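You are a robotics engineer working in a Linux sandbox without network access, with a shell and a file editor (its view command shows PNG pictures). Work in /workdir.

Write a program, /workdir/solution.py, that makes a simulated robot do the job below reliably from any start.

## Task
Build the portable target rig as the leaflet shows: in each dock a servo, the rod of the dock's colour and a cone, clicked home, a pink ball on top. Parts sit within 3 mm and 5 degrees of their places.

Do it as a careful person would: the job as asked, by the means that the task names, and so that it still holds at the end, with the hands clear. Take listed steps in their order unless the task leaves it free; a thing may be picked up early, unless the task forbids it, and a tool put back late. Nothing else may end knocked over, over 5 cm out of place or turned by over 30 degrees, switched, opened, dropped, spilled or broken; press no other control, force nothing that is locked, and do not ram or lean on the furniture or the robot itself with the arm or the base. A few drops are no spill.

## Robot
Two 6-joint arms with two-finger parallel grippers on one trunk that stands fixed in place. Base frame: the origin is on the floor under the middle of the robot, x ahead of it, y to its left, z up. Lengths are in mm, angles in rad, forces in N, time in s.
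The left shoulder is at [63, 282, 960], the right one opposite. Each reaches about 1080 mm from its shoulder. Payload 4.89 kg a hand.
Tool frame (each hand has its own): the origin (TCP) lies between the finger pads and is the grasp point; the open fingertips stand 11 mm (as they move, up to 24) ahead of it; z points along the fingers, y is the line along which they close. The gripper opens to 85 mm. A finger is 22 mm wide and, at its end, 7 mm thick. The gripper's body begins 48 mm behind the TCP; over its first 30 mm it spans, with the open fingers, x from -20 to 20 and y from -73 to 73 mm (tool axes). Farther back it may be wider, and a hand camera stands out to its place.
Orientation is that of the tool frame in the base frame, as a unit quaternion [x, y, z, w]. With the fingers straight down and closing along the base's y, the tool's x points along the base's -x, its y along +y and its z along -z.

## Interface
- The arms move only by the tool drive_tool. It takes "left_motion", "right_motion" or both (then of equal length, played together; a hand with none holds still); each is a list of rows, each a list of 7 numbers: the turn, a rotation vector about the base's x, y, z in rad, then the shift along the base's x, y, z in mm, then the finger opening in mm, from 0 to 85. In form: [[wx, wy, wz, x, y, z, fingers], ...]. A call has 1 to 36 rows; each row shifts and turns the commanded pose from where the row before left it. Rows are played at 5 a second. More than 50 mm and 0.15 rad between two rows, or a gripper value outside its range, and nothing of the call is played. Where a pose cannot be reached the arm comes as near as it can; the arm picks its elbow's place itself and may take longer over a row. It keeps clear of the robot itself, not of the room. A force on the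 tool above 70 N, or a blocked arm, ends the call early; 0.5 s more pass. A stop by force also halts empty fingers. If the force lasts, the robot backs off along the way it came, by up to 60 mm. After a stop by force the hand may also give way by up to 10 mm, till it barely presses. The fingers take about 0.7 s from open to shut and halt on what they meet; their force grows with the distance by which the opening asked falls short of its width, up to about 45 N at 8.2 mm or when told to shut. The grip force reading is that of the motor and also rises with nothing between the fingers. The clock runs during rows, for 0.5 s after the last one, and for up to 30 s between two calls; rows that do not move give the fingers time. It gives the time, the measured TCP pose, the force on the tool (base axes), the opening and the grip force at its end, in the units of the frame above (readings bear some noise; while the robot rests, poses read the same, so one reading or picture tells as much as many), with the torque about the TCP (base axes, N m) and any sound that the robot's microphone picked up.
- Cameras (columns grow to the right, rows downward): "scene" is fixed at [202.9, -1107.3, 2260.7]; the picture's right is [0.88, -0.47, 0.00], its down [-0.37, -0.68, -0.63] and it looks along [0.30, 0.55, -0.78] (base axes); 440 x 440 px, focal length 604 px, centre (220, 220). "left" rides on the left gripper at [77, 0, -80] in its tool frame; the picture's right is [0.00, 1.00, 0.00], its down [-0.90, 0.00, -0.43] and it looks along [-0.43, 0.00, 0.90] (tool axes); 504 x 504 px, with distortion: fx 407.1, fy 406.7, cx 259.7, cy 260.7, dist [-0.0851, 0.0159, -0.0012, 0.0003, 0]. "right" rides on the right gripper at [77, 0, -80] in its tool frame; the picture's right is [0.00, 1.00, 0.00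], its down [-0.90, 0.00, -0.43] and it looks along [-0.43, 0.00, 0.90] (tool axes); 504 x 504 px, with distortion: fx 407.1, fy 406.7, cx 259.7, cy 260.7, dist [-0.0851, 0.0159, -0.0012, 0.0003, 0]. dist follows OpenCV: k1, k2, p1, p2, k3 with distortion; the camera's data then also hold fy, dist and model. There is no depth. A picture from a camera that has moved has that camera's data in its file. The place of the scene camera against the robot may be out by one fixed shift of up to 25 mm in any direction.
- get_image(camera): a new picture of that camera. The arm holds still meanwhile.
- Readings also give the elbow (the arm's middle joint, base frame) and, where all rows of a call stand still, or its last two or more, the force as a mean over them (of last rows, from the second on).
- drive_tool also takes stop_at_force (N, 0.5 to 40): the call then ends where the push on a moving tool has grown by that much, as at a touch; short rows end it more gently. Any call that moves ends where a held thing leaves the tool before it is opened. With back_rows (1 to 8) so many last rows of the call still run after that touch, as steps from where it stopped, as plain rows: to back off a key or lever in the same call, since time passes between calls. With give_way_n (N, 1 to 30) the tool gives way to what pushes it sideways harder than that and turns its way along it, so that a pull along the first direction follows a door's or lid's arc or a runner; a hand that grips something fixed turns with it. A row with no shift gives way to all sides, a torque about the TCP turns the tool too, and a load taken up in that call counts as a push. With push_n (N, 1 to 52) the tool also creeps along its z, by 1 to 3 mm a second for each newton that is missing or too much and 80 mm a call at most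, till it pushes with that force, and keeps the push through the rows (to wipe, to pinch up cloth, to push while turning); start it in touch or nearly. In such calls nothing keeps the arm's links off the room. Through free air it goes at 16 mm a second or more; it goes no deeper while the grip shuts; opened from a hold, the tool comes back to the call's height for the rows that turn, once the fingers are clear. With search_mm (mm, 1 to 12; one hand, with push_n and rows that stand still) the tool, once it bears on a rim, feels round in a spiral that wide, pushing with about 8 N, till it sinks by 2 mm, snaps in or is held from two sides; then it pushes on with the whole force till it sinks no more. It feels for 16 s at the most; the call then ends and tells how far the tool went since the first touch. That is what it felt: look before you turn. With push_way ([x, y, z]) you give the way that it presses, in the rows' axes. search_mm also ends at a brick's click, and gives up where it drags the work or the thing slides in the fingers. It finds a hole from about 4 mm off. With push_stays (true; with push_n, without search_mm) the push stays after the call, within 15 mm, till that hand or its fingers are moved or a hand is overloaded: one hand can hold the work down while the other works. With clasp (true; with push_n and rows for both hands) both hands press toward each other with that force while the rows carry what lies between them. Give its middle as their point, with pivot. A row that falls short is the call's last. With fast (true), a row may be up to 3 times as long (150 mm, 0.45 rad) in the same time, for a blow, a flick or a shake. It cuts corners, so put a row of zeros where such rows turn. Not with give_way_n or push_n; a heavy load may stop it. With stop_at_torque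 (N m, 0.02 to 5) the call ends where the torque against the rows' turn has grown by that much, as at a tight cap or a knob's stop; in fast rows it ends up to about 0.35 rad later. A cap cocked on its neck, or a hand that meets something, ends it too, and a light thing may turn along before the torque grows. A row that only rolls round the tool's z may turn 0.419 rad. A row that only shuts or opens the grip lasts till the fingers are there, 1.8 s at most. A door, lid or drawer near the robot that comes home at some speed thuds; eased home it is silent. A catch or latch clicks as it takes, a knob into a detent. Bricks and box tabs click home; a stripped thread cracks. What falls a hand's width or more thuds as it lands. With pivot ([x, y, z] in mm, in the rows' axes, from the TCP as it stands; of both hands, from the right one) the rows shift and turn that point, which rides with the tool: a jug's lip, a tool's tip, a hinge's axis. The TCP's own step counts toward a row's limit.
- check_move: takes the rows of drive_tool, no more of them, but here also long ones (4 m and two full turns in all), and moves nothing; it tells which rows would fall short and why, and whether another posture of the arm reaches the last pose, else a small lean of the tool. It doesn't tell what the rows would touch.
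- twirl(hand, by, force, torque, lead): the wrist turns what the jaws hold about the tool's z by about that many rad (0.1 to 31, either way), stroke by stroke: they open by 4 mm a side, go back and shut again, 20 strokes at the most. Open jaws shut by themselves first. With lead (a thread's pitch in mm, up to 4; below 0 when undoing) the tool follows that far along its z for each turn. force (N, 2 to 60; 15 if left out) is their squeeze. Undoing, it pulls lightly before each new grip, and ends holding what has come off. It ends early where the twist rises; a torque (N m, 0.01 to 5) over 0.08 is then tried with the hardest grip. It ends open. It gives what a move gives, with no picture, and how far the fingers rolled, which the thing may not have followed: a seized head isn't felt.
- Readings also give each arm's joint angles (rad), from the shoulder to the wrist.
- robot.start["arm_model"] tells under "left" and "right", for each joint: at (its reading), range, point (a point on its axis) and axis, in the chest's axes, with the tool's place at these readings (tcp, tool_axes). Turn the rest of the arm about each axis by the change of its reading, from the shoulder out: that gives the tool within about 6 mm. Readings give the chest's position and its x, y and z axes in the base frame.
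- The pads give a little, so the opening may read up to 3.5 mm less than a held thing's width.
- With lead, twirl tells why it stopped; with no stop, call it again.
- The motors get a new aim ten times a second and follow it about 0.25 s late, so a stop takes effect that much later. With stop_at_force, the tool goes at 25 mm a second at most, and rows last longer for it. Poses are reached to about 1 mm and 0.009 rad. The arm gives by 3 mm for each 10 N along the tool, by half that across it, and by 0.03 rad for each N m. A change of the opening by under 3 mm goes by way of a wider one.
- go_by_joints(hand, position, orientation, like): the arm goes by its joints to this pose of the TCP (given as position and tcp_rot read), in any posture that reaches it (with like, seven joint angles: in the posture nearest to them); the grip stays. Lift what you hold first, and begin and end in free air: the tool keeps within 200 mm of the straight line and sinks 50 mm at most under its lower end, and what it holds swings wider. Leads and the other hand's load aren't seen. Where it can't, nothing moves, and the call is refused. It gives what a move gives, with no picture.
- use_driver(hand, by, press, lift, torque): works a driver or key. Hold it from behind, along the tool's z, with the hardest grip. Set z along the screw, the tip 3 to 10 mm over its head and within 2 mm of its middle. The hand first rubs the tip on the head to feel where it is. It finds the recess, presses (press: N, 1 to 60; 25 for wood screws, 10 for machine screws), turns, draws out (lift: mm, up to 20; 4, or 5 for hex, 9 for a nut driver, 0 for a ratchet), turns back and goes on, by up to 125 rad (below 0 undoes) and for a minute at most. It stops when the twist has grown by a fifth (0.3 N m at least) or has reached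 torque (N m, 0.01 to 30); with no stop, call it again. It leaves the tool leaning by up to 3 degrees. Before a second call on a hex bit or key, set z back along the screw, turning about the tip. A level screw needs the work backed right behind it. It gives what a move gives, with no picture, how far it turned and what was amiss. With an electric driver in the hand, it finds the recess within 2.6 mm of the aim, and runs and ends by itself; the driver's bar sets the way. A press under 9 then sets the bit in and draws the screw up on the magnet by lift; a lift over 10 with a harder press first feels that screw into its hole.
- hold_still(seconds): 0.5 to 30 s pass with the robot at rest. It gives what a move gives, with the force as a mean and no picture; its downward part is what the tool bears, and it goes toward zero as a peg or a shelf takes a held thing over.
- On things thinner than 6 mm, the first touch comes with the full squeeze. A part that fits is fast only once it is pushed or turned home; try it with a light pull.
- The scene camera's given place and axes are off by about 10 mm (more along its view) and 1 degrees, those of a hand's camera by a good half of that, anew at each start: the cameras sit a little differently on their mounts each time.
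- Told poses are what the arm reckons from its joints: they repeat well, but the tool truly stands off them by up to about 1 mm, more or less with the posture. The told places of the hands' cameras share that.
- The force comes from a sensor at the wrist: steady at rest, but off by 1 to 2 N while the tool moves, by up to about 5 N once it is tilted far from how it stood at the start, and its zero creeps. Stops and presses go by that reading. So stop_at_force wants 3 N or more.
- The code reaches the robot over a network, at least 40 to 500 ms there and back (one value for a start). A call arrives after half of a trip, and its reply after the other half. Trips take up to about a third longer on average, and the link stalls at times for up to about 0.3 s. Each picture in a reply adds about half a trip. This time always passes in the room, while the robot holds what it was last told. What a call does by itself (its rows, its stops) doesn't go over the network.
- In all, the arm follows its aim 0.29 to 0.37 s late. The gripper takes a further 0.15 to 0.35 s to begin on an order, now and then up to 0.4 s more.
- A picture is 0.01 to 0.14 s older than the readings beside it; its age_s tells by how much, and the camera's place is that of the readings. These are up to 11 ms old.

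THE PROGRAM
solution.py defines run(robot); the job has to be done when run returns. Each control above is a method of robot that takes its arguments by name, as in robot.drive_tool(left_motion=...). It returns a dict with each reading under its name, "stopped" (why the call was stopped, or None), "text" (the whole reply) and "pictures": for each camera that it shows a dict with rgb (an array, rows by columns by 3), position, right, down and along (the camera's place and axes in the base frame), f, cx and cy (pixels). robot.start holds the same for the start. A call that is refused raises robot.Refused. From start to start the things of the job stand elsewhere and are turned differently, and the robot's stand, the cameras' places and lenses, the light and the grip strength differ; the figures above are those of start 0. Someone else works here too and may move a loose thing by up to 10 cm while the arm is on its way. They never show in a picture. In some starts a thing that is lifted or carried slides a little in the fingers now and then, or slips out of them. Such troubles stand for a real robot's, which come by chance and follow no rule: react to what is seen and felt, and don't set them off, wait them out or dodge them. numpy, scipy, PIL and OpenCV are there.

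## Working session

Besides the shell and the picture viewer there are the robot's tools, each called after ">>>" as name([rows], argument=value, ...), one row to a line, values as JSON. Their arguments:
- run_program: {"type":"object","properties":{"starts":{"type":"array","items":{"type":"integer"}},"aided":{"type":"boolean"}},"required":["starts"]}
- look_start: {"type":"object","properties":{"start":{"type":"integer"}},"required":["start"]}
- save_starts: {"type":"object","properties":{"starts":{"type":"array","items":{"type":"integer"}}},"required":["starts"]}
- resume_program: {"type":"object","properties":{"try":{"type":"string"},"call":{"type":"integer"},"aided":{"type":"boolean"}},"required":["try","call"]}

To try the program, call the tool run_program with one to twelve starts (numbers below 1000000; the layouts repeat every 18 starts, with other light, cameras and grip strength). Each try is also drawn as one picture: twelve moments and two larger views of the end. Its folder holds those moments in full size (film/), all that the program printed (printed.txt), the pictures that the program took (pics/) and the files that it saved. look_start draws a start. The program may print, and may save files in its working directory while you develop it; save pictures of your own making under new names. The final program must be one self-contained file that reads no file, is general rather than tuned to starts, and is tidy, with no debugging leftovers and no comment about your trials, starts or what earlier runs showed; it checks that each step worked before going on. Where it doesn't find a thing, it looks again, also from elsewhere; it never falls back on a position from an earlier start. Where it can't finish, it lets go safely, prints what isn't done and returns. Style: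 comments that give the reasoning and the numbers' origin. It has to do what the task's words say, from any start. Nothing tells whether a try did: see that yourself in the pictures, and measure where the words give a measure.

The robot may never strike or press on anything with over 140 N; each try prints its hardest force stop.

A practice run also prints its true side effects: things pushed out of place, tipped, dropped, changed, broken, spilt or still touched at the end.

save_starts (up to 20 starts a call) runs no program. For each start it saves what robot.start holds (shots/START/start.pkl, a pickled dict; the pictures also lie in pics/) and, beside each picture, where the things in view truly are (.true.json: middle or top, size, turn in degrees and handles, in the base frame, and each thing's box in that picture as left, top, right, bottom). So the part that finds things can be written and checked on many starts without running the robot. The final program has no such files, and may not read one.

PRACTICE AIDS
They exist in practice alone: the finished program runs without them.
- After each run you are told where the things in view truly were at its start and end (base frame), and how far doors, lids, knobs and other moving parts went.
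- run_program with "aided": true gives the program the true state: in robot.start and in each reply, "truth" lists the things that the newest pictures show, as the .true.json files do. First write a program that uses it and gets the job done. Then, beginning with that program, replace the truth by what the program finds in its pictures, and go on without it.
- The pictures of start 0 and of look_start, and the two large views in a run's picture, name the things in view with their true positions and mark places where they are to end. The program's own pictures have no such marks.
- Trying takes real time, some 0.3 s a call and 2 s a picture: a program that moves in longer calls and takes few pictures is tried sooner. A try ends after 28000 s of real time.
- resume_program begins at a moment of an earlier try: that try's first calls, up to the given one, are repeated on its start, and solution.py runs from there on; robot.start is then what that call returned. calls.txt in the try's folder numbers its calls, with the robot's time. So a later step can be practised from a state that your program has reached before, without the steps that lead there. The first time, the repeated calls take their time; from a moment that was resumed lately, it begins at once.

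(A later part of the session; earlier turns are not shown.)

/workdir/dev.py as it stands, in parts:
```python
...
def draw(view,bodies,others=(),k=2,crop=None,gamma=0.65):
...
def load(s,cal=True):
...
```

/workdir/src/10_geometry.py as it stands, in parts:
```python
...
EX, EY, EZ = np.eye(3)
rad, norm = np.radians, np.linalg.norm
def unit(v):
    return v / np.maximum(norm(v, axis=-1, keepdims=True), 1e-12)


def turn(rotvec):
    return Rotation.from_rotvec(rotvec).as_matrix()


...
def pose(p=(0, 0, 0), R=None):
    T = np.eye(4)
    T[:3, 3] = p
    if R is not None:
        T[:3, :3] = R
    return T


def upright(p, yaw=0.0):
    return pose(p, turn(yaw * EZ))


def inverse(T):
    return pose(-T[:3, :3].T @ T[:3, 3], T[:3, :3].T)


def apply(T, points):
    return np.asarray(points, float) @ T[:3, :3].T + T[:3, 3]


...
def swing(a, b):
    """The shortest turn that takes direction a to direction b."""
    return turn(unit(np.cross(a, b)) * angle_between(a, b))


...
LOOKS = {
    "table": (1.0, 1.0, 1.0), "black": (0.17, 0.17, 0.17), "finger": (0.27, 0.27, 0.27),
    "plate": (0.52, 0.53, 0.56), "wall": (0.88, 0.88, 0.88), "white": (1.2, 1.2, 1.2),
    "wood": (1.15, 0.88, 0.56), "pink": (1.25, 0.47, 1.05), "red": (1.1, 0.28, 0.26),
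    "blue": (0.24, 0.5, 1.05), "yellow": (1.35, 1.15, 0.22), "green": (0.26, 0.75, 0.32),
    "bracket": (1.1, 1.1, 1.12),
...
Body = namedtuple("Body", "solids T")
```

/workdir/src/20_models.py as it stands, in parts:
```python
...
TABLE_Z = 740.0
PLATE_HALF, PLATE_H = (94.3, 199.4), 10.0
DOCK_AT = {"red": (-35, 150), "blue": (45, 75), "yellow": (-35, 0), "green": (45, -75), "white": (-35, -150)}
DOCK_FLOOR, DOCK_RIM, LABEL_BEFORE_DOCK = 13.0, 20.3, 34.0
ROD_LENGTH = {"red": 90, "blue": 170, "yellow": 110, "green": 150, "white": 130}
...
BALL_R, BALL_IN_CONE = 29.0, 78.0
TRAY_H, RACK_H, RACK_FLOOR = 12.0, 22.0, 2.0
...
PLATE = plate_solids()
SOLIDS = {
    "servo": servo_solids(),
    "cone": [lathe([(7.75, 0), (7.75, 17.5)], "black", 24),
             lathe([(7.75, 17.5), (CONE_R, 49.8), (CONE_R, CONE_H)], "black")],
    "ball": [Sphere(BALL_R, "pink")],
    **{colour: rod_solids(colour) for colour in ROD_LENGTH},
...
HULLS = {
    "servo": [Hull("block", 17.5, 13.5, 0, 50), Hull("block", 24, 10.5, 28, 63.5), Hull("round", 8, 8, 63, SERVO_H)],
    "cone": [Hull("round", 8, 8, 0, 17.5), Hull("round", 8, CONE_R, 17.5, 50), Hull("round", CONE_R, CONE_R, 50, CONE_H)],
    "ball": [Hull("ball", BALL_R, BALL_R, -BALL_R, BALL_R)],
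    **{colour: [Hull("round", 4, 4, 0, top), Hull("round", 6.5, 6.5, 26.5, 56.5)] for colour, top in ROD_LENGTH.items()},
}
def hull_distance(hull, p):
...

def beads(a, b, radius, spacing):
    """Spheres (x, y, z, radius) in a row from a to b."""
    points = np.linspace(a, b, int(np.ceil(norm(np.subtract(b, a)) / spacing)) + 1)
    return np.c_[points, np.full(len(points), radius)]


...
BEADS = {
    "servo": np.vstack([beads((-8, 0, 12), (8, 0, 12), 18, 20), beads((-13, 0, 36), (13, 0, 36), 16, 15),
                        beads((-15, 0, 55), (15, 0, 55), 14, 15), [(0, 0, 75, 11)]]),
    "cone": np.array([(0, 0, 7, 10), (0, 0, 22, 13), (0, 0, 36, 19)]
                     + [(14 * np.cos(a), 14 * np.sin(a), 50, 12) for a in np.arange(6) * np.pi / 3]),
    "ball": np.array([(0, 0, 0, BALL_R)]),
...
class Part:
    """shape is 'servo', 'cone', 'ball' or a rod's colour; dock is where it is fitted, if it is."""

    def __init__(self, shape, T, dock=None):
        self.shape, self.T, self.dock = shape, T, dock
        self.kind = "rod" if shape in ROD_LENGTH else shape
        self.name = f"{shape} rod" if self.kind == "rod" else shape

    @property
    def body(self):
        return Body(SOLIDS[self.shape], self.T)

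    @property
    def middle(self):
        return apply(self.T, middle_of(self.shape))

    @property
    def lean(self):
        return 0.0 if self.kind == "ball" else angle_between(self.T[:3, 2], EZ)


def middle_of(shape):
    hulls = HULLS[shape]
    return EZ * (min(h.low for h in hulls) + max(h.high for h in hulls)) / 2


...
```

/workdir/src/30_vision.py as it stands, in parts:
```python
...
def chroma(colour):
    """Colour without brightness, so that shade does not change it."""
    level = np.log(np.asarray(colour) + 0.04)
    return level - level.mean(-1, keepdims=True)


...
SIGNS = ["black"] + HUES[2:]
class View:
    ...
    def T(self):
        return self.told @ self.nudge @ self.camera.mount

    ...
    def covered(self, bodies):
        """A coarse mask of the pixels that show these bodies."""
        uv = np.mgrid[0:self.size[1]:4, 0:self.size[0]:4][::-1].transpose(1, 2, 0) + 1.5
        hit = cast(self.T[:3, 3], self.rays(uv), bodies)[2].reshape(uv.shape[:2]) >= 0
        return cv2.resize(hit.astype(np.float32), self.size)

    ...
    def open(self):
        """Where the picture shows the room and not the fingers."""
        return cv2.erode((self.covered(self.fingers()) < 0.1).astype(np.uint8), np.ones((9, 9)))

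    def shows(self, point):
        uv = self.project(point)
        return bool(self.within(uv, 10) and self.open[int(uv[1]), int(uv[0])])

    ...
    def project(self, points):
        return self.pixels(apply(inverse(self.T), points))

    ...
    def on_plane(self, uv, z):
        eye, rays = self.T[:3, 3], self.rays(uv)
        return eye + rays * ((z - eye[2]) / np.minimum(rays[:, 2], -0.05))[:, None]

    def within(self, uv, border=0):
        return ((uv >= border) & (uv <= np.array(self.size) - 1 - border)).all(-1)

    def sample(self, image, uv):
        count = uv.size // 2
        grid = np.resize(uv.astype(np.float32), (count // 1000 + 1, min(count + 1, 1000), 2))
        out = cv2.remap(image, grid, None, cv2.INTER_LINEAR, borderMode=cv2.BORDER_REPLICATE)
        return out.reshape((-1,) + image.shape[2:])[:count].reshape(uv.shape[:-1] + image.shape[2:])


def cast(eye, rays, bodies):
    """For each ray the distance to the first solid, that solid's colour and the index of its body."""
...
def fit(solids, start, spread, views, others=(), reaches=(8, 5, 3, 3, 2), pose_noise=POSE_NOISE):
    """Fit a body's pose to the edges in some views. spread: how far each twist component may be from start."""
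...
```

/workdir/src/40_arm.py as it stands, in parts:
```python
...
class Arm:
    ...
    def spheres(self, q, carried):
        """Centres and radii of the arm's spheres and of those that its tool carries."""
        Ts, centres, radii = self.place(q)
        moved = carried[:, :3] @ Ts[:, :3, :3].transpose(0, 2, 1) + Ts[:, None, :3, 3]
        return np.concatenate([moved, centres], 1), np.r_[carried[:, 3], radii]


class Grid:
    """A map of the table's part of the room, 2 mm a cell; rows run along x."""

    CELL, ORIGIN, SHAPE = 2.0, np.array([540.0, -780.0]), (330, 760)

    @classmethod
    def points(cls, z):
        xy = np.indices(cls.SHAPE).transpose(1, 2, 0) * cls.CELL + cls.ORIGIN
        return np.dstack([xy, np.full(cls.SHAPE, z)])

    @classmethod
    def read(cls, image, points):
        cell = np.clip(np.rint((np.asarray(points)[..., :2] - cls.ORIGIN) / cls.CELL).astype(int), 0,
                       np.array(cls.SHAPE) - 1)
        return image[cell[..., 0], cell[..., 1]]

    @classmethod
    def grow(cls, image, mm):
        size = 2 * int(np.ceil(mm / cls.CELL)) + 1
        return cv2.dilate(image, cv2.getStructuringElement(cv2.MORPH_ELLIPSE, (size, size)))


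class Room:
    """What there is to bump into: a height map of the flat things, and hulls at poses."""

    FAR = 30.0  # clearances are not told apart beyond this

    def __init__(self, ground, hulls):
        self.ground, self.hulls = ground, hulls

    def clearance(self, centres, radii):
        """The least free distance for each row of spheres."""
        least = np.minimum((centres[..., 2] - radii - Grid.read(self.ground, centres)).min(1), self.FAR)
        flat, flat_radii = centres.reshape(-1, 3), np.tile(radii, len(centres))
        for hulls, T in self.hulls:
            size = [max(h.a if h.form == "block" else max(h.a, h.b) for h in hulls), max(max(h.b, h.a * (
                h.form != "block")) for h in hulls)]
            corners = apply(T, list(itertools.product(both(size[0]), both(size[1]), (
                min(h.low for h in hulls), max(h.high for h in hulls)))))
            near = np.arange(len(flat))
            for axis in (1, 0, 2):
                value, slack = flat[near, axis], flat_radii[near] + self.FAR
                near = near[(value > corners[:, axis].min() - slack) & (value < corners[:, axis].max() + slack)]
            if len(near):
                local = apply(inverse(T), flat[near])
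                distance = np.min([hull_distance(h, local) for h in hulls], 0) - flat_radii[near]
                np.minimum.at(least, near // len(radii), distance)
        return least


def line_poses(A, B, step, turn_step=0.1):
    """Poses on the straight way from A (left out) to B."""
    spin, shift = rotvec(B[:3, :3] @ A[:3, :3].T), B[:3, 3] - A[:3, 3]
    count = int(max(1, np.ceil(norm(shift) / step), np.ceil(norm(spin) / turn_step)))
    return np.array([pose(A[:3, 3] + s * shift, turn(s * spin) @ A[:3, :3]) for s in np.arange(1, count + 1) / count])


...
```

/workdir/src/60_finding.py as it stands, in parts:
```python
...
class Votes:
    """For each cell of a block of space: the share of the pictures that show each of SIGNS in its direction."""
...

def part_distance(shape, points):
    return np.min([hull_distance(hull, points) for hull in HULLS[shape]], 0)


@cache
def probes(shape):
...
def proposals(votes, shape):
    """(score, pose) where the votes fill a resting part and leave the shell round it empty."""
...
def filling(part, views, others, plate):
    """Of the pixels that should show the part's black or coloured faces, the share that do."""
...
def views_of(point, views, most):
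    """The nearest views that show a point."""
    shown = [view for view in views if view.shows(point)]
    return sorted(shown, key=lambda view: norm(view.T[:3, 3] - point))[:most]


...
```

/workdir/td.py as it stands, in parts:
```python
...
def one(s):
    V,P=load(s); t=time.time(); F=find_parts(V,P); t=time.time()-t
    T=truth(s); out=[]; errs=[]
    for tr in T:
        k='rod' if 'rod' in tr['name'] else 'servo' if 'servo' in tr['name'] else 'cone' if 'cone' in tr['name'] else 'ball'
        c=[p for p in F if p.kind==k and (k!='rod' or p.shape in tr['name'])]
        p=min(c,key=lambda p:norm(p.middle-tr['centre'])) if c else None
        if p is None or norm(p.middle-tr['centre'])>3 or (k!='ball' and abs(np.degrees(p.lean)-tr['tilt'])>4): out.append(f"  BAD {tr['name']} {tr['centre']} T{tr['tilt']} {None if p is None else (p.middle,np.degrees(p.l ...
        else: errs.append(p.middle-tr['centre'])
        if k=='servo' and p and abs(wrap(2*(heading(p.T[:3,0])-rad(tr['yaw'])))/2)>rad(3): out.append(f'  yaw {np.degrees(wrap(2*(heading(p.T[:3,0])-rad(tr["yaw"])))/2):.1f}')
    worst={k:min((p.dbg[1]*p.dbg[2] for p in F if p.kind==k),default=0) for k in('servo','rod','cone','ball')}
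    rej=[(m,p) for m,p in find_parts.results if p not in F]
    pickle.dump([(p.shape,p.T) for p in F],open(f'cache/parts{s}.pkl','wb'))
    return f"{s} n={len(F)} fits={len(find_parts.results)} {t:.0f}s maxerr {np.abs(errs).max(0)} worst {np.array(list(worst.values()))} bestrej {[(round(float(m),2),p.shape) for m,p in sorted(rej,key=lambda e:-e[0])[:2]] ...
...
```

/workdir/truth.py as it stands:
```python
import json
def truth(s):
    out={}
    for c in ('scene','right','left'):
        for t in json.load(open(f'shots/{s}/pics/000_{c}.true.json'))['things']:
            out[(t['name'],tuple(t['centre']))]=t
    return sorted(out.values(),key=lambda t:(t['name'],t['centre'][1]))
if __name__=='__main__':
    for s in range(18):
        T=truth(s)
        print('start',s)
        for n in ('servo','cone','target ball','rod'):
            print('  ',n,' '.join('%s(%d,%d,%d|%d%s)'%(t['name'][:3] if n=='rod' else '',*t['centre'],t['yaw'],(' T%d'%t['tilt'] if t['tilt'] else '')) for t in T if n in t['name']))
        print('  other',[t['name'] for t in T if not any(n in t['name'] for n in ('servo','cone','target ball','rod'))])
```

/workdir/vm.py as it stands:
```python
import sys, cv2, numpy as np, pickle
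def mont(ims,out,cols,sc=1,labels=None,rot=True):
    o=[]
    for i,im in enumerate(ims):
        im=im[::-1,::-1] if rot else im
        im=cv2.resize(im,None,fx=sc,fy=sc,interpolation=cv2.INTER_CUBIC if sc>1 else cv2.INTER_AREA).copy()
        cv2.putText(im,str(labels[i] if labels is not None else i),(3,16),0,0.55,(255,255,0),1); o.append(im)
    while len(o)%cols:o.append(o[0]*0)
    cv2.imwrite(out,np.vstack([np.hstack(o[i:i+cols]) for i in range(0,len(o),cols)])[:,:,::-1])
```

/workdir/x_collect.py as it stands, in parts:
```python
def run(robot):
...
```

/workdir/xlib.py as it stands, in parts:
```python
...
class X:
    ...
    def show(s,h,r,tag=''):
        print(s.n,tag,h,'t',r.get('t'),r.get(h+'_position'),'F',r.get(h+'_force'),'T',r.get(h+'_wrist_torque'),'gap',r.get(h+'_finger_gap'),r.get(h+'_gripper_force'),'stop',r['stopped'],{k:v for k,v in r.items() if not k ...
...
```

```bash
cd /workdir && cat > t.py <<'EOF'
from dev import *
import cProfile,pstats
V,P=load(5); t=time.time(); vo=Votes(V,P,(585,-760),(1170,720)); print(time.time()-t)
d=vo.share[...,0]; print((d>.55).sum())
ims=[cv2.applyColorMap((d[:,:,k]*255).astype(np.uint8),cv2.COLORMAP_JET)[:,:,::-1] for k in (1,5,10,18)]
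mont(ims,'v/a.png',2,2.4)
for sh in ('servo','cone','ball','yellow','white'):
    t=time.time(); pr=sorted(proposals(vo,sh),key=lambda e:-e[0]); print(sh,len(pr),round(time.time()-t,1),[(round(float(a),2),*Part(sh,T).middle.round().astype(int).tolist(),int(np.degrees(Part(sh,T).lean))) for a,T in pr[:10]])
p=Part('servo',upright((706,212,740),rad(-147)))
def f():
    sv=views_of(p.middle,V,7); r=fit(p.body.solids,p.T,np.r_[[.2]*3,[6]*3],sv,[Body(PLATE,P)],(6,5,4,3,2,2)); print(r.quality,r.T[:3,3],filling(p,sv,[Body(PLATE,P)],P))
cProfile.run('f()','/tmp/p'); pstats.Stats('/tmp/p').sort_stats('cumtime').print_stats(9)
EOF
python3 t.py | cut -c1-420
```

```text
3.929509401321411
112762
servo 2612 12.6 [(0.69, 913, -316, 799, 0), (0.69, 913, -312, 799, 0), (0.69, 689, -320, 787, 0), (0.68, 913, -312, 799, 0), (0.67, 917, -316, 799, 0), (0.66, 833, 100, 795, 0), (0.66, 985, -112, 787, 0), (0.66, 833, 100, 795, 0), (0.65, 917, -308, 795, 0), (0.64, 689, -320, 779, 0)]
cone 1545 5.0 [(0.69, 917, -312, 785, 0), (0.68, 1009, -114, 781, 68), (0.67, 829, 96, 777, 0), (0.65, 1008, -118, 781, 68), (0.65, 957, 51, 773, 68), (0.65, 993, -116, 769, 0), (0.65, 693, -328, 779, 180), (0.64, 973, 62, 765, 68), (0.64, 1002, -122, 773, 68), (0.63, 965, 62, 773, 68)]
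ball 23 0.0 [(0.76, 693, -12, 774, 0), (0.76, 665, -220, 770, 0), (0.74, 741, -256, 774, 0), (0.74, 729, -456, 774, 0), (0.67, 913, -456, 774, 0), (0.58, 661, -204, 790, 0), (0.54, 729, -272, 790, 0), (0.5, 717, -472, 790, 0), (0.46, 681, 4, 790, 0), (0.44, 893, -456, 790, 0)]
yellow 98 12.6 [(0.61, 777, 440, 805, 0), (0.36, 889, 388, 813, 0), (0.33, 840, 700, 750, 89), (0.33, 829, 696, 746, 89), (0.33, 844, 695, 758, 89), (0.32, 844, 693, 758, 89), (0.31, 861, 448, 813, 0), (0.3, 852, 701, 754, 89), (0.3, 677, 391, 766, 89), (0.3, 614, 604, 770, 89)]
white 10559 17.9 [(0.86, 889, 388, 827, 0), (0.85, 834, 699, 746, 89), (0.84, 834, 700, 746, 89), (0.82, 834, 699, 746, 89), (0.82, 777, 440, 827, 0), (0.82, 708, -308, 770, 89), (0.81, 612, 604, 770, 89), (0.81, 708, -307, 770, 89), (0.8, 712, -307, 758, 89), (0.79, 604, 616, 746, 89)]
0.9171898102227627 [705.96 212.81 739.72] 0.834183231059326
Wed Dec 23 17:56:36 2026    /tmp/p

         63949 function calls (62560 primitive calls) in 0.114 seconds

   Ordered by: cumulative time
   List reduced from 245 to 9 due to restriction <9>

   ncalls  tottime  percall  cumtime  percall filename:lineno(function)
        1    0.000    0.000    0.114    0.114 {built-in method builtins.exec}
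        1    0.000    0.000    0.114    0.114 <string>:1(<module>)
        1    0.000    0.000    0.114    0.114 /workdir/t.py:10(f)
        1    0.001    0.001    0.102    0.102 /workdir/src/30_vision.py:242(fit)
       21    0.007    0.000    0.067    0.003 /workdir/src/30_vision.py:152(outline)
       28    0.014    0.000    0.039    0.001 /workdir/src/30_vision.py:132(cast)
       42    0.001    0.000    0.027    0.001 /workdir/src/30_vision.py:219(edge_terms)
      550    0.014    0.000    0.021    0.000 /workdir/src/30_vision.py:97(pixels)
      238    0.009    0.000    0.021    0.000 /workdir/src/10_geometry.py:120(hit)
```

View /workdir/v/a.png

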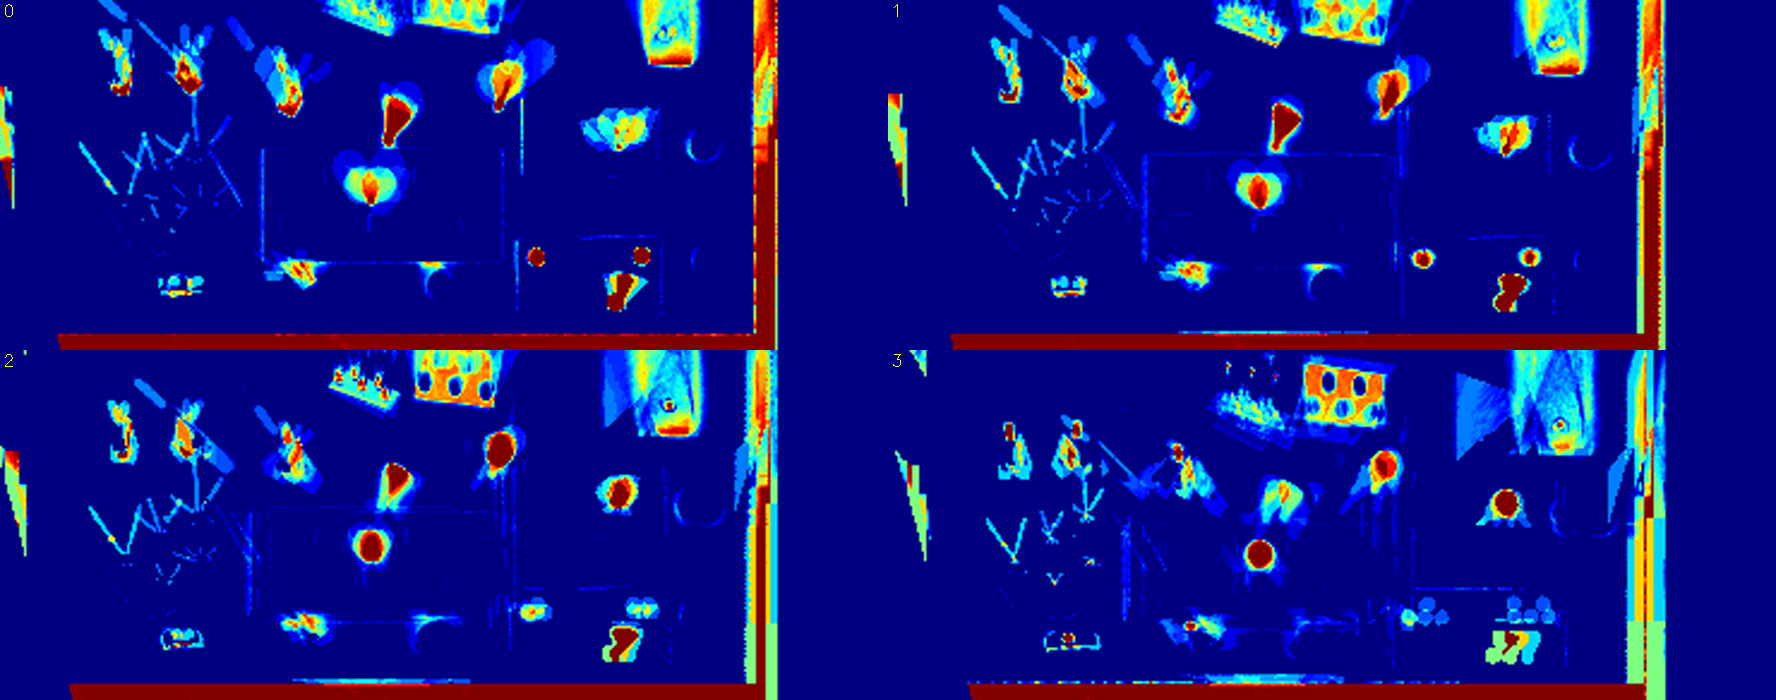

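```bash
cd /workdir && python3 - <<'EOF'
p='src/40_arm.py'; s=open(p).read()
a=s.index('class Grid:'); b=s.index('def line_poses')
s=s[:a]+'''class Room:
    """What there is to bump into: the ground, and parts as (shape, pose)."""

    FAR = 30.0  # clearances are not told apart beyond this

    def __init__(self, ground, parts):
        self.ground = ground
        self.parts = [(part.shape, inverse(part.T), *part.bounds) for part in parts]

    def clearance(self, centres, radii):
        """The least free distance for each row of spheres."""
        least = np.minimum((self.ground.distance(centres) - radii).min(1), self.FAR)
        flat, flat_radii = centres.reshape(-1, 3), np.tile(radii, len(centres))
        if not self.parts:
            return least
        low_enough = np.flatnonzero(flat[:, 2] - flat_radii < max(high[2] for *_, high in self.parts) + self.FAR)
        for shape, to_part, low, high in self.parts:
            near = low_enough
            for axis in (1, 0, 2):
                value, slack = flat[near, axis], flat_radii[near] + self.FAR
                near = near[(value > low[axis] - slack) & (value < high[axis] + slack)]
            if len(near):
                distance = part_distance(shape, apply(to_part, flat[near])) - flat_radii[near]
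                np.minimum.at(least, near // len(radii), distance)
        return least


'''+s[b:]
open(p,'w').write(s)
p='src/20_models.py'; s=open(p).read()
s=s.replace('''def beads(a, b''','''def part_distance(shape, points):
    return np.min([hull_distance(hull, points) for hull in HULLS[shape]], 0)


def beads(a, b''')
s=s.replace('''    @property
    def lean(self):''','''    @property
    def corners(self):
        return apply(self.T, np.vstack([solid.corners for solid in SOLIDS[self.shape]]))

    @property
    def bounds(self):
        if self.kind == "ball":
            return self.middle - BALL_R, self.middle + BALL_R
        return self.corners.min(0), self.corners.max(0)

    @property
    def lean(self):''')
open(p,'w').write(s)
EOF
cat > src/37_ground.py <<'EOF'


# ---------------------------------------------------------------------------
# The ground: a map of the table with all that is not a part
# ---------------------------------------------------------------------------
class Ground:
    """Heights on a grid whose rows run along x: plate, docks, wooden boards and tall things at the back."""

    CELL, ORIGIN, SHAPE = 2.0, np.array([540.0, -800.0]), (360, 800)
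    TALL = 340.0

    def __init__(self, views, plate, parts=()):
        self.plate = plate
        self.xy = np.indices(self.SHAPE).transpose(1, 2, 0) * self.CELL + self.ORIGIN
        clear = [view.open * (view.covered([part.body for part in parts]) < 0.05) for view in views]
        colour = self.from_above(views, clear, TABLE_Z)
        level, tinted = colour.mean(2), norm(chroma(colour), axis=2) > 0.22
        on_plate = apply(inverse(plate), np.dstack([self.xy, 0 * level]))[..., :2]
        plate_top = (np.abs(on_plate) < PLATE_HALF).all(2)

        # The floor, and the gaps to the next tables, are dark.
        bright = self.opened((level > 0.55) | plate_top, 12)
        self.table = self.hull(next(patch for patch in self.patches(bright) if (patch & plate_top).any()) & ~tinted)
        shade = level / self.lighting(level, self.table & ~tinted & ~plate_top)
        self.bare = self.table & ~tinted & ~plate_top & (np.abs(shade - 0.95) < 0.3)

        self.height = np.where(plate_top, PLATE_H, 0.0)
        for at in DOCK_AT.values():
            self.height[(np.abs(on_plate - at) < (17, 21)).all(2)] = DOCK_RIM
        rods = [part.T[:3, 3] for part in parts if part.kind == "rod" and part.lean < 0.2]
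        for top in (TRAY_H, RACK_H):
            colour = self.from_above(views, clear, TABLE_Z + top)
            wood = (norm(chroma(colour) - chroma(LOOKS["wood"]), axis=2) < 0.22) & (colour.max(2) > 0.4) & self.table
            for board in map(self.hull, self.patches(self.opened(wood, 4), 4000)):
                if top == TRAY_H or not rods or self.read(board, rods).any():
                    self.height[board] = top
        # Seen from the front, what is tall covers the table right up to the map's far border.
        for odd in (shade > 1.16, shade < 0.8):
            solid = self.opened(self.grown(odd & self.table & (self.height == 0), 4), 26)
            for patch in self.patches(solid):
                if patch[-20].any():
                    self.height[self.hull(patch)] = self.TALL
        for part in parts:
            self.height[(self.height == self.TALL) & (norm(self.xy - part.middle[:2], axis=2) < 42)] = 0
        self.steps = [(TABLE_Z + top, self.away_from(self.height >= top)) for top in np.unique(self.height)[1:]]

    def from_above(self, views, clear, z):
        """The median colour that the views show at each cell, were it at height z (0 where none shows it)."""
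        points = np.dstack([self.xy, np.full(self.SHAPE, z)])[::2, ::2]
        layers = []
        for view, mask in zip(views, clear):
            uv = view.project(points)
            seen = view.within(uv, 2) & (view.sample(mask, uv) > 0)
            layers.append(np.where(seen[..., None], view.sample(view.colour, uv), np.inf))
        layers = np.sort(layers, axis=0)
        median = np.take_along_axis(layers, np.isfinite(layers).sum(0, keepdims=True) // 2 % len(layers), 0)[0]
        return np.pad(cv2.resize(np.where(np.isfinite(median), median, 0).astype(np.float32), self.SHAPE[::-1]),
                      ((0, 1), (0, 1), (0, 0)), "edge")[1:, 1:]

    def lighting(self, level, mask):
        """A smooth surface through the brightness of the bare table."""
        x, y = (self.xy.transpose(2, 0, 1) - self.xy.mean((0, 1))[:, None, None]) / 500
        terms = np.stack([x ** i * y ** j for i in range(3) for j in range(4 - i)], -1)
        smooth = np.ones(self.SHAPE)
        for limit in (0.3, 0.2, 0.12, 0.08):
            use = mask & (np.abs(level / smooth - 1) < limit)
            smooth = np.maximum(terms @ np.linalg.lstsq(terms[use][::7], level[use][::7], rcond=None)[0], 0.3)
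        return smooth

    def away_from(self, mask):
        return cv2.distanceTransform((~mask).astype(np.uint8), cv2.DIST_L2, cv2.DIST_MASK_PRECISE) * self.CELL

    def grown(self, mask, mm):
        return self.away_from(mask) <= mm

    def opened(self, mask, mm):
        return self.grown(~self.grown(~mask, mm), mm)

    def patches(self, mask, least=0.0):
        """The connected pieces of a mask that cover at least so many square mm."""
        count, labels, stats, _ = cv2.connectedComponentsWithStats(mask.astype(np.uint8))
        return [labels == k for k in range(1, count) if stats[k, cv2.CC_STAT_AREA] * self.CELL ** 2 >= least]

    def hull(self, mask):
        corners = cv2.convexHull(cv2.findNonZero(mask.astype(np.uint8)))
        return cv2.fillConvexPoly(np.zeros(self.SHAPE, np.uint8), corners, 1) > 0

    def cells(self, points):
        cell = np.rint((np.asarray(points)[..., :2] - self.ORIGIN) / self.CELL).astype(int)
        return np.clip(cell[..., 0], 0, self.SHAPE[0] - 1), np.clip(cell[..., 1], 0, self.SHAPE[1] - 1)

    def read(self, image, points):
        return image[self.cells(points)]

    def distance(self, points):
        cells, z = self.cells(points), points[..., 2]
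        least = z - TABLE_Z
        for top, away in self.steps:
            beside = away[cells]
            least = np.minimum(least, np.where(beside > 0, np.hypot(beside, np.maximum(z - top, 0)), z - top))
        return least
EOF
cat > t.py <<'EOF'
from dev import *
ims=[]
for s in range(18):
    V,P=load(s); t=time.time(); G=Ground(V,P); t=time.time()-t
    im=np.clip(G.from_above(V,[v.open for v in V],740)*150,0,255).astype(np.uint8)
    for m,c in ((G.table,(0,255,0)),(G.height>300,(255,0,0)),(G.height==RACK_H,(0,0,255)),(G.height==DOCK_RIM,(0,255,255))):
        cv2.drawContours(im,cv2.findContours(m.astype(np.uint8),cv2.RETR_LIST,cv2.CHAIN_APPROX_NONE)[0],-1,c,2)
    ims.append(im)
print(t)
mont(ims,'v/a.png',3,0.72)
EOF
python3 t.py
```

```text
0.955009937286377
```

View /workdir/v/a.png

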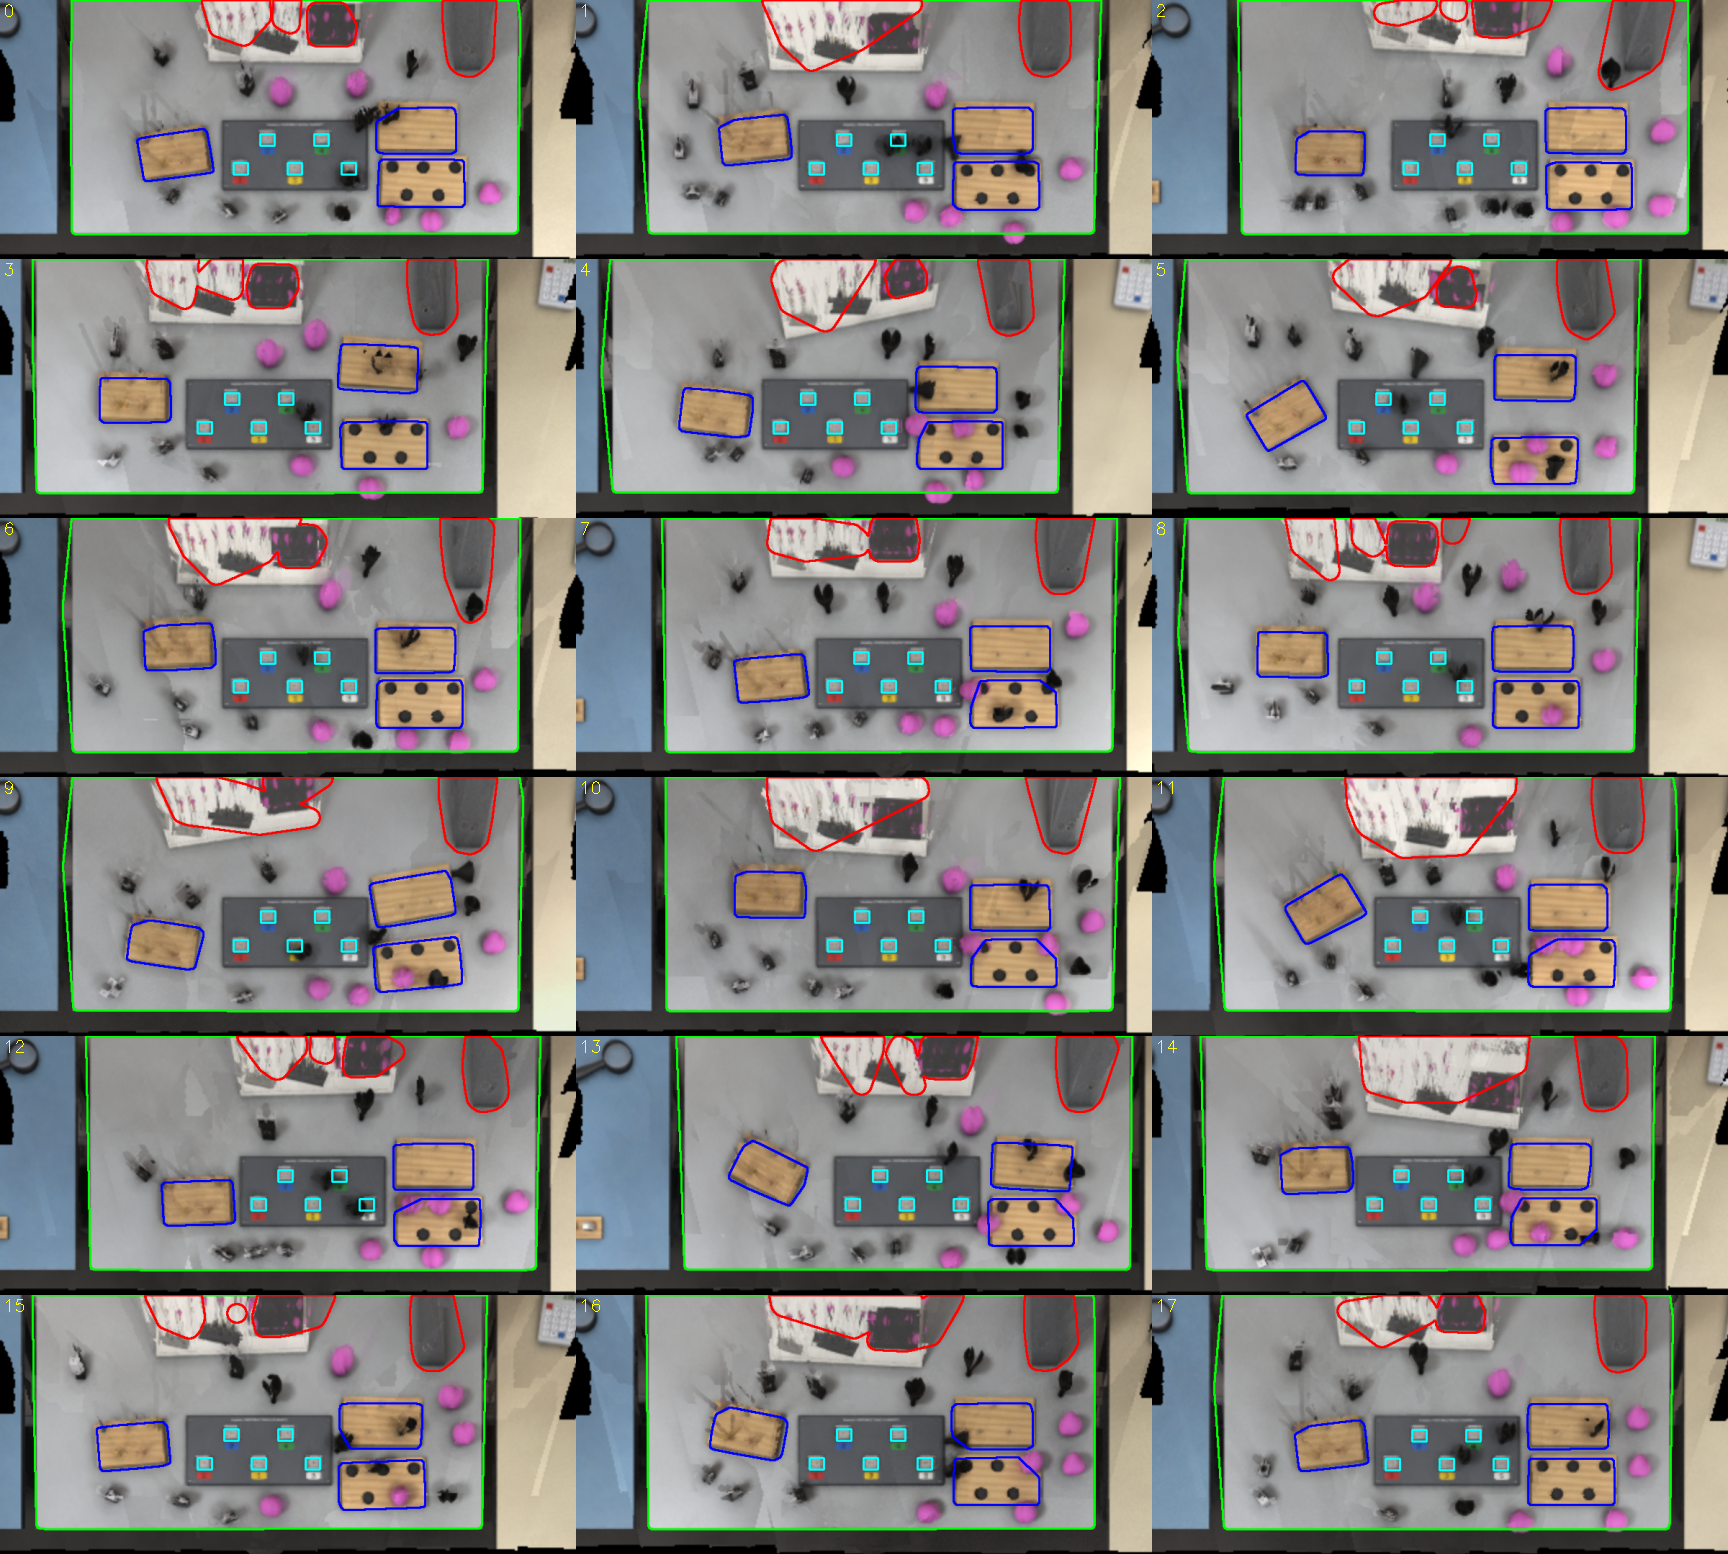

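```bash
cd /workdir && python3 - <<'EOF'
p='src/37_ground.py'; s=open(p).read()
s=s.replace('''        bright = self.opened((level > 0.55) | plate_top, 12)
        self.table = self.hull(next(patch for patch in self.patches(bright) if (patch & plate_top).any()) & ~tinted)''','''        bright = self.opened((level > 0.6) | plate_top, 12)
        top = next(patch for patch in self.patches(bright) if (patch & plate_top).any())
        self.table = self.hull(self.opened(top & ~tinted & (level > 0.7), 10))''')
s=s.replace("for board in map(self.hull, self.patches(","for board in map(self.rectangle, self.patches(")
s=s.replace('''        for odd in (shade > 1.16, shade < 0.8):
            solid = self.opened(self.grown(odd & self.table & (self.height == 0), 4), 26)
            for patch in self.patches(solid):
                if patch[-20].any():
                    self.height[self.hull(patch)] = self.TALL
''','''        # The leaflet is paler than the table; other things are darker, though not as black as the parts.
        for odd in (self.opened(shade > 1.15, 3), self.opened((shade > 0.35) & (shade < 0.78), 20)):
            for patch in self.patches(odd & self.table & (self.height == 0), 5000):
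                if patch[-20].any():
                    self.height[self.hull(patch)] = self.TALL
''')
s=s.replace('''    def cells(self''','''    def rectangle(self, mask):
        corners = cv2.boxPoints(cv2.minAreaRect(cv2.findNonZero(mask.astype(np.uint8))))
        return cv2.fillConvexPoly(np.zeros(self.SHAPE, np.uint8), np.rint(corners).astype(np.int32), 1) > 0

    def cells(self''')
open(p,'w').write(s)
EOF
cat > src/60_finding.py <<'EOF'


# ---------------------------------------------------------------------------
# Finding the parts
# ---------------------------------------------------------------------------
PART_COUNT = {"servo": 5, "cone": 5, "ball": 5, **dict.fromkeys(ROD_LENGTH, 1)}
CELL = 4.0


def views_of(point, views, most):
    """The nearest views that show a point."""
    shown = [view for view in views if view.shows(point)]
    return sorted(shown, key=lambda view: norm(view.T[:3, 3] - point))[:most]


def evidence(view, ground):
    """For each pixel and each of SIGNS: 1 where it shows, -1 where not, 0 where the picture cannot tell."""
    uv = np.mgrid[0:view.size[1]:4, 0:view.size[0]:4][::-1].transpose(1, 2, 0) + 1.5
    on_table = ground.read(ground.table, view.on_plane(uv, TABLE_Z)).reshape(uv.shape[:2])
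    shown = 2 * view.signs(ground.plate).astype(np.float32) - 1
    # The floor is as dark as the parts, and a ball may hide a black part.
    shown[cv2.resize(on_table.astype(np.float32), view.size) < 0.99, 0] = 0
    shown[view.mask("pink") > 0, 0] = 0
    return np.pad((shown * view.open[..., None])[1:-1, 1:-1], ((1, 1), (1, 1), (0, 0)))


def read_pixels(image, uv, sign):
    u, v = (np.clip(np.rint(uv[..., k]), 0, image.shape[1 - k] - 1).astype(int) for k in (0, 1))
    return image[v, u, sign]


def marked_cells(shown, ground, wanted):
    """For each of SIGNS the cells over the table in whose direction most views show it."""
    xy = ground.xy[::2, ::2][wanted[::2, ::2]]
    heights = np.arange(TABLE_Z + 3, TABLE_Z + 100, CELL)
    cells = np.c_[np.repeat(xy, len(heights), axis=0), np.tile(heights, len(xy))]
    total = np.zeros((len(cells), len(SIGNS)), np.float32)
    for view, image in shown.items():
        total += read_pixels(image, view.project(cells), slice(None))
    return [cells[total[:, sign] > 1.2] for sign in range(len(SIGNS))]


def rest_turns(shape):
    """The ways in which a part can come to rest."""
    def round_z(R, count, span=2 * np.pi):
        return [turn(span * k / count * EZ) @ R for k in range(count)]

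    if shape == "ball":
        return [np.eye(3)]
    if shape == "cone":
        return [np.eye(3), turn(np.pi * EX)] + round_z(turn(rad(68) * EX), 16)
    if shape == "servo":
        return round_z(np.eye(3), 8, np.pi) + round_z(turn(rad(90) * EX), 16) + round_z(turn(rad(80) * EY), 16)
    return [np.eye(3)] + round_z(turn(rad(90) * EX), 60)


@cache
def faces(shape, direction):
    """Points on a 4 mm lattice that look black or coloured from a direction, and the sign of each."""
    middle, toward = middle_of(shape), unit(np.array(direction) + 1e-3)
    reach = max(middle[2], BALL_R) + 16
    lattice = np.mgrid[-reach:reach:CELL, -reach:reach:CELL, 0:1].reshape(3, -1).T
    eye = middle + 500 * toward
    rays = unit(middle + lattice @ (swing(EZ, toward) @ turn(0.4 * EZ)).T - eye)
    depth, colour, _ = cast(eye, rays, [Body(SOLIDS[shape], np.eye(4))])
    hit, sign = np.nonzero(norm(colour[:, None] - [LOOKS[name] for name in SIGNS], axis=2) < 0.01)
    return eye + rays[hit] * depth[hit, None], sign


def anchor(shape):
    """A point of a part that shows the same sign from nearly all sides, and that sign."""
    if shape in SIGNS:
        return 41 * EZ, SIGNS.index(shape)
    return {"servo": 73, "cone": 42, "ball": 0, "white": 70}[shape] * EZ, SIGNS.index("pink" if shape == "ball" else "black")


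def proposals(shape, cells, shown, ground):
    """(area, part) for resting parts that account for a good deal of what the views show."""
    point, sign = anchor(shape)
    tiles, tile_of = np.unique(cells[sign][:, :2] // 48, axis=0, return_inverse=True)
    rests = [(R, Part(shape, pose(-R @ point, R)).bounds[0][2]) for R in rest_turns(shape)]
    found = []
    for tile in range(len(tiles)):
        anchors = cells[sign][tile_of.ravel() == tile]
        middle, level = anchors.mean(0), ground.read(ground.height, anchors).max()
        views = views_of(middle, shown, 5)
        shifts = [view.project(anchors) - view.project(middle) for view in views]
        for R, below in rests:
            gap = anchors[:, 2] + below - TABLE_Z
            resting = np.flatnonzero((gap > -3) & (gap < min(level, RACK_H) + 3))
            if len(resting) and len(views) > 1:
                score, most = 0.0, 0
                for view, shift in zip(views, shifts):
                    points, signs = faces(shape, tuple(np.rint(4 * unit((view.T[:3, 3] - middle) @ R))))
                    uv = view.project(middle + (points - point) @ R.T)
                    score = score + read_pixels(shown[view], uv + shift[resting, None], signs).sum(1)
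                    most += len(points)
                if score.max() > 0.2 * most:
                    found.append((score.max() / len(views), Part(shape, pose(anchors[resting[score.argmax()]] - R @ point, R))))
    return found


def filling(part, views, others, plate):
    """Of the points that should look black or coloured and are not hidden, the share that do."""
    right = total = 0.0
    for view in views:
        eye = view.T[:3, 3]
        points, signs = faces(part.shape, tuple(np.rint(8 * unit((eye - part.middle) @ part.T[:3, :3]))))
        points = apply(part.T, points)
        uv = view.project(points)
        seen = (view.within(uv) & (view.sample(view.open, uv) > 0)
                & (cast(eye, unit(points - eye), others)[0] > norm(points - eye, axis=1)))
        right, total = right + read_pixels(view.signs(plate), uv, signs)[seen].sum(dtype=float), total + seen.sum()
    return right / max(total, 1)


def overlap(a, b):
    """Whether two parts would have to share space."""
    if norm(a.middle - b.middle) > 150:
        return False
    return (part_distance(b.shape, apply(inverse(b.T) @ a.T, BEADS[a.shape][:, :3])) < 2).mean() > 0.2


def find_parts(views, ground, known=(), where=True):
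    """The parts that the views show (where: in a mask of the ground), other than the known ones."""
    shown = {view: evidence(view, ground) for view in views}
    cells = marked_cells(shown, ground, ground.table & (ground.height < ground.TALL) & where)
    for part in known:
        cells = [c[part_distance(part.shape, apply(inverse(part.T), c)) > 5] for c in cells]
    wanted = {shape: count - sum(part.shape == shape for part in known) for shape, count in PART_COUNT.items()}
    queue = [entry for shape in wanted if wanted[shape] > 0 for entry in proposals(shape, cells, shown, ground)]
    tried, results, sure = [], [], list(known)
    for area, guess in sorted(queue, key=lambda entry: -entry[0]):
        near = [other for other in tried if norm(other.middle - guess.middle) < 30]
        if (len(near) >= 8 or sum(other.shape == guess.shape for other in near) >= 4
                or sum(part.shape == guess.shape for part in sure) >= PART_COUNT[guess.shape]
                or any(overlap(guess, part) for part in sure)):
            continue
        tried.append(guess)
        seen_by = views_of(guess.middle, views, 7)
        others = [Body(PLATE, ground.plate)] + [part.body for part in sure if norm(part.middle - guess.middle) < 200]
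        spread = np.r_[[1e-4 if guess.kind == "ball" else 0.15] * 3, [5] * 3]
        result = fit(guess.body.solids, guess.T, spread, seen_by, others, (6, 5, 4, 3, 2, 2))
        part = Part(guess.shape, result.T)
        fill = filling(part, seen_by, others, ground.plate)
        part.dbg = (area, result.quality, fill, len(seen_by))
        results.append((result.quality * fill, part))
        if results[-1][0] > 0.7:
            sure.append(part)
    found = []
    for merit, part in sorted(results, key=lambda entry: -entry[0]):
        if merit > 0.3 and wanted[part.shape] > 0 and not any(overlap(part, other) for other in [*known, *found]):
            wanted[part.shape] -= 1
            found.append(part)
    find_parts.results = results
    return found
EOF
sed -i 's/t=time.time(); F=find_parts(V,P)/G=Ground(V,P); t=time.time(); F=find_parts(V,G)/' td.py; python3 td.py 0 1 5 9 | cut -c1-300
```

```text
0 n=16 fits=66 18s maxerr [2.31 1.14 2.66] worst [0.76 0.47 0.91 0.93] bestrej [(0.43, 'white'), (0.14, 'white')] leans []
  BAD blue grip rod [855.0, 390.0, 827.0] T0 None
  BAD green grip rod [875.0, 252.0, 817.0] T0 None
  BAD red grip rod [801.0, 276.0, 787.0] T0 None
  BAD yellow grip rod [791.0, 345.0, 797.0] T0 None
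1 n=17 fits=103 21s maxerr [1.82 1.38 1.95] worst [0.71 0.52 0.57 0.79] bestrej [(0.53, 'cone'), (0.5, 'white')] leans [('cone', 67), ('cone', 67)]
  BAD green grip rod [916.0, 241.0, 817.0] T0 None
  BAD red grip rod [843.0, 268.0, 787.0] T0 None
  BAD yellow grip rod [835.0, 338.0, 797.0] T0 None
5 n=15 fits=51 12s maxerr [1.14 1.07 2.74] worst [0.66 0.   0.75 0.87] bestrej [(0.15, 'servo'), (0.15, 'servo')] leans [('cone', 71), ('cone', 58)]
  BAD blue grip rod [820.0, 507.0, 827.0] T0 None
  BAD green grip rod [892.0, 387.0, 817.0] T0 None
  BAD red grip rod [814.0, 381.0, 787.0] T0 None
  BAD yellow grip rod [778.0, 441.0, 797.0] T0 None
9 n=16 fits=79 15s maxerr [0.57 1.45 1.6 ] worst [0.76 0.61 0.82 0.92] bestrej [(0.54, 'white'), (0.24, 'white')] leans [('cone', 70)]
  BAD green grip rod [821.0, 274.0, 817.0] T0 None
  BAD red grip rod [757.0, 319.0, 787.0] T0 None
  BAD yellow grip rod [768.0, 388.0, 797.0] T0 None
```

```bash
cd /workdir && cat > t.py <<'EOF'
from dev import *
ims=[]
for s in (0,5):
  V,P=load(s); G=Ground(V,P); shown={v:evidence(v,G) for v in V}; cells=marked_cells(shown,G,G.table&(G.height<300)); print([len(c) for c in cells])
  for t in truth(s):
    if 'rod' in t['name']:
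        c=t['name'].split()[0]; p=Part(c,upright((*t['centre'][:2],742))); sv=views_of(p.middle,V,5); o=[]
        for v in sv:
            pts,sg=faces(c,tuple(np.rint(4*unit(v.T[:3,3]-p.middle)))); e=read_pixels(shown[v],v.project(apply(p.T,pts)),sg); o.append((len(e),round(float(e[sg==0].mean()),2),round(float(e[sg>0].mean()),2)))
        r=fit(p.body.solids,p.T,np.r_[[.15]*3,[5]*3],sv,[],(6,5,4,3,2,2))
        print(c,o,(norm(cells[SIGNS.index(c)]-apply(p.T,41*EZ),axis=1)<5).sum(),'q',round(r.quality,2),r.T[:3,3]-p.T[:3,3],round(filling(p,sv,[],P),2))
  if s==0: ims=[draw(v,[Body(SOLIDS[t['name'].split()[0]],upright((*t['centre'][:2],742))) for t in truth(s) if 'rod' in t['name']],k=3,crop=((830,320,800),300)) for v in views_of(np.array((830,320,800)),V,3)]
mont(ims,'v/a.png',3,1)
EOF
python3 -W ignore t.py | cut -c1-300
```

```text
[25778, 15716, 383, 476, 290, 432]
blue [(36, 0.25, 0.14), (57, 0.28, 0.0), (60, 0.09, 0.38), (68, 0.33, 0.0)] 8 q 0.88 [ 1.14  0.66 -1.25] 0.6
green [(33, -0.18, 0.33), (58, 0.2, -0.11), (53, 0.41, -0.06), (63, 0.42, 0.41), (63, 0.19, 0.18)] 6 q 0.85 [ 0.87  0.12 -0.6 ] 0.61
red [(17, -0.64, 0.0), (34, -0.47, 0.6), (27, -0.72, 0.23), (29, -0.88, 0.5), (43, -0.39, 0.65)] 6 q 0.77 [ 0.8   0.8  -1.11] 0.39
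yellow [(19, -0.34, -0.14), (33, -0.54, 0.38), (32, -0.39, 0.08), (32, -0.47, 0.23), (44, -0.29, 0.25)] 6 q 0.81 [ 0.85  1.02 -1.47] 0.4
[19722, 15279, 390, 469, 310, 489]
blue [(36, -0.77, -0.33), (46, 0.12, 0.2), (64, 0.3, 0.2)] 2 q 0.88 [ 0.03  0.84 -0.91] 0.5
green [(33, -0.02, 0.11), (54, 0.11, 0.38), (50, 0.3, 0.17)] 6 q 0.83 [-0.04  0.46 -1.43] 0.61
red [(24, -0.62, 0.0), (33, -0.44, 0.47), (27, -0.48, 0.33), (35, -0.5, 0.6), (41, -0.49, 0.47)] 8 q 0.8 [-0.24  0.48 -0.86] 0.49
yellow [(8, -0.26, -0.5), (27, -0.52, 0.09), (26, -0.43, 0.56)] 7 q 0.88 [ 0.24  0.35 -0.82] 0.36
```

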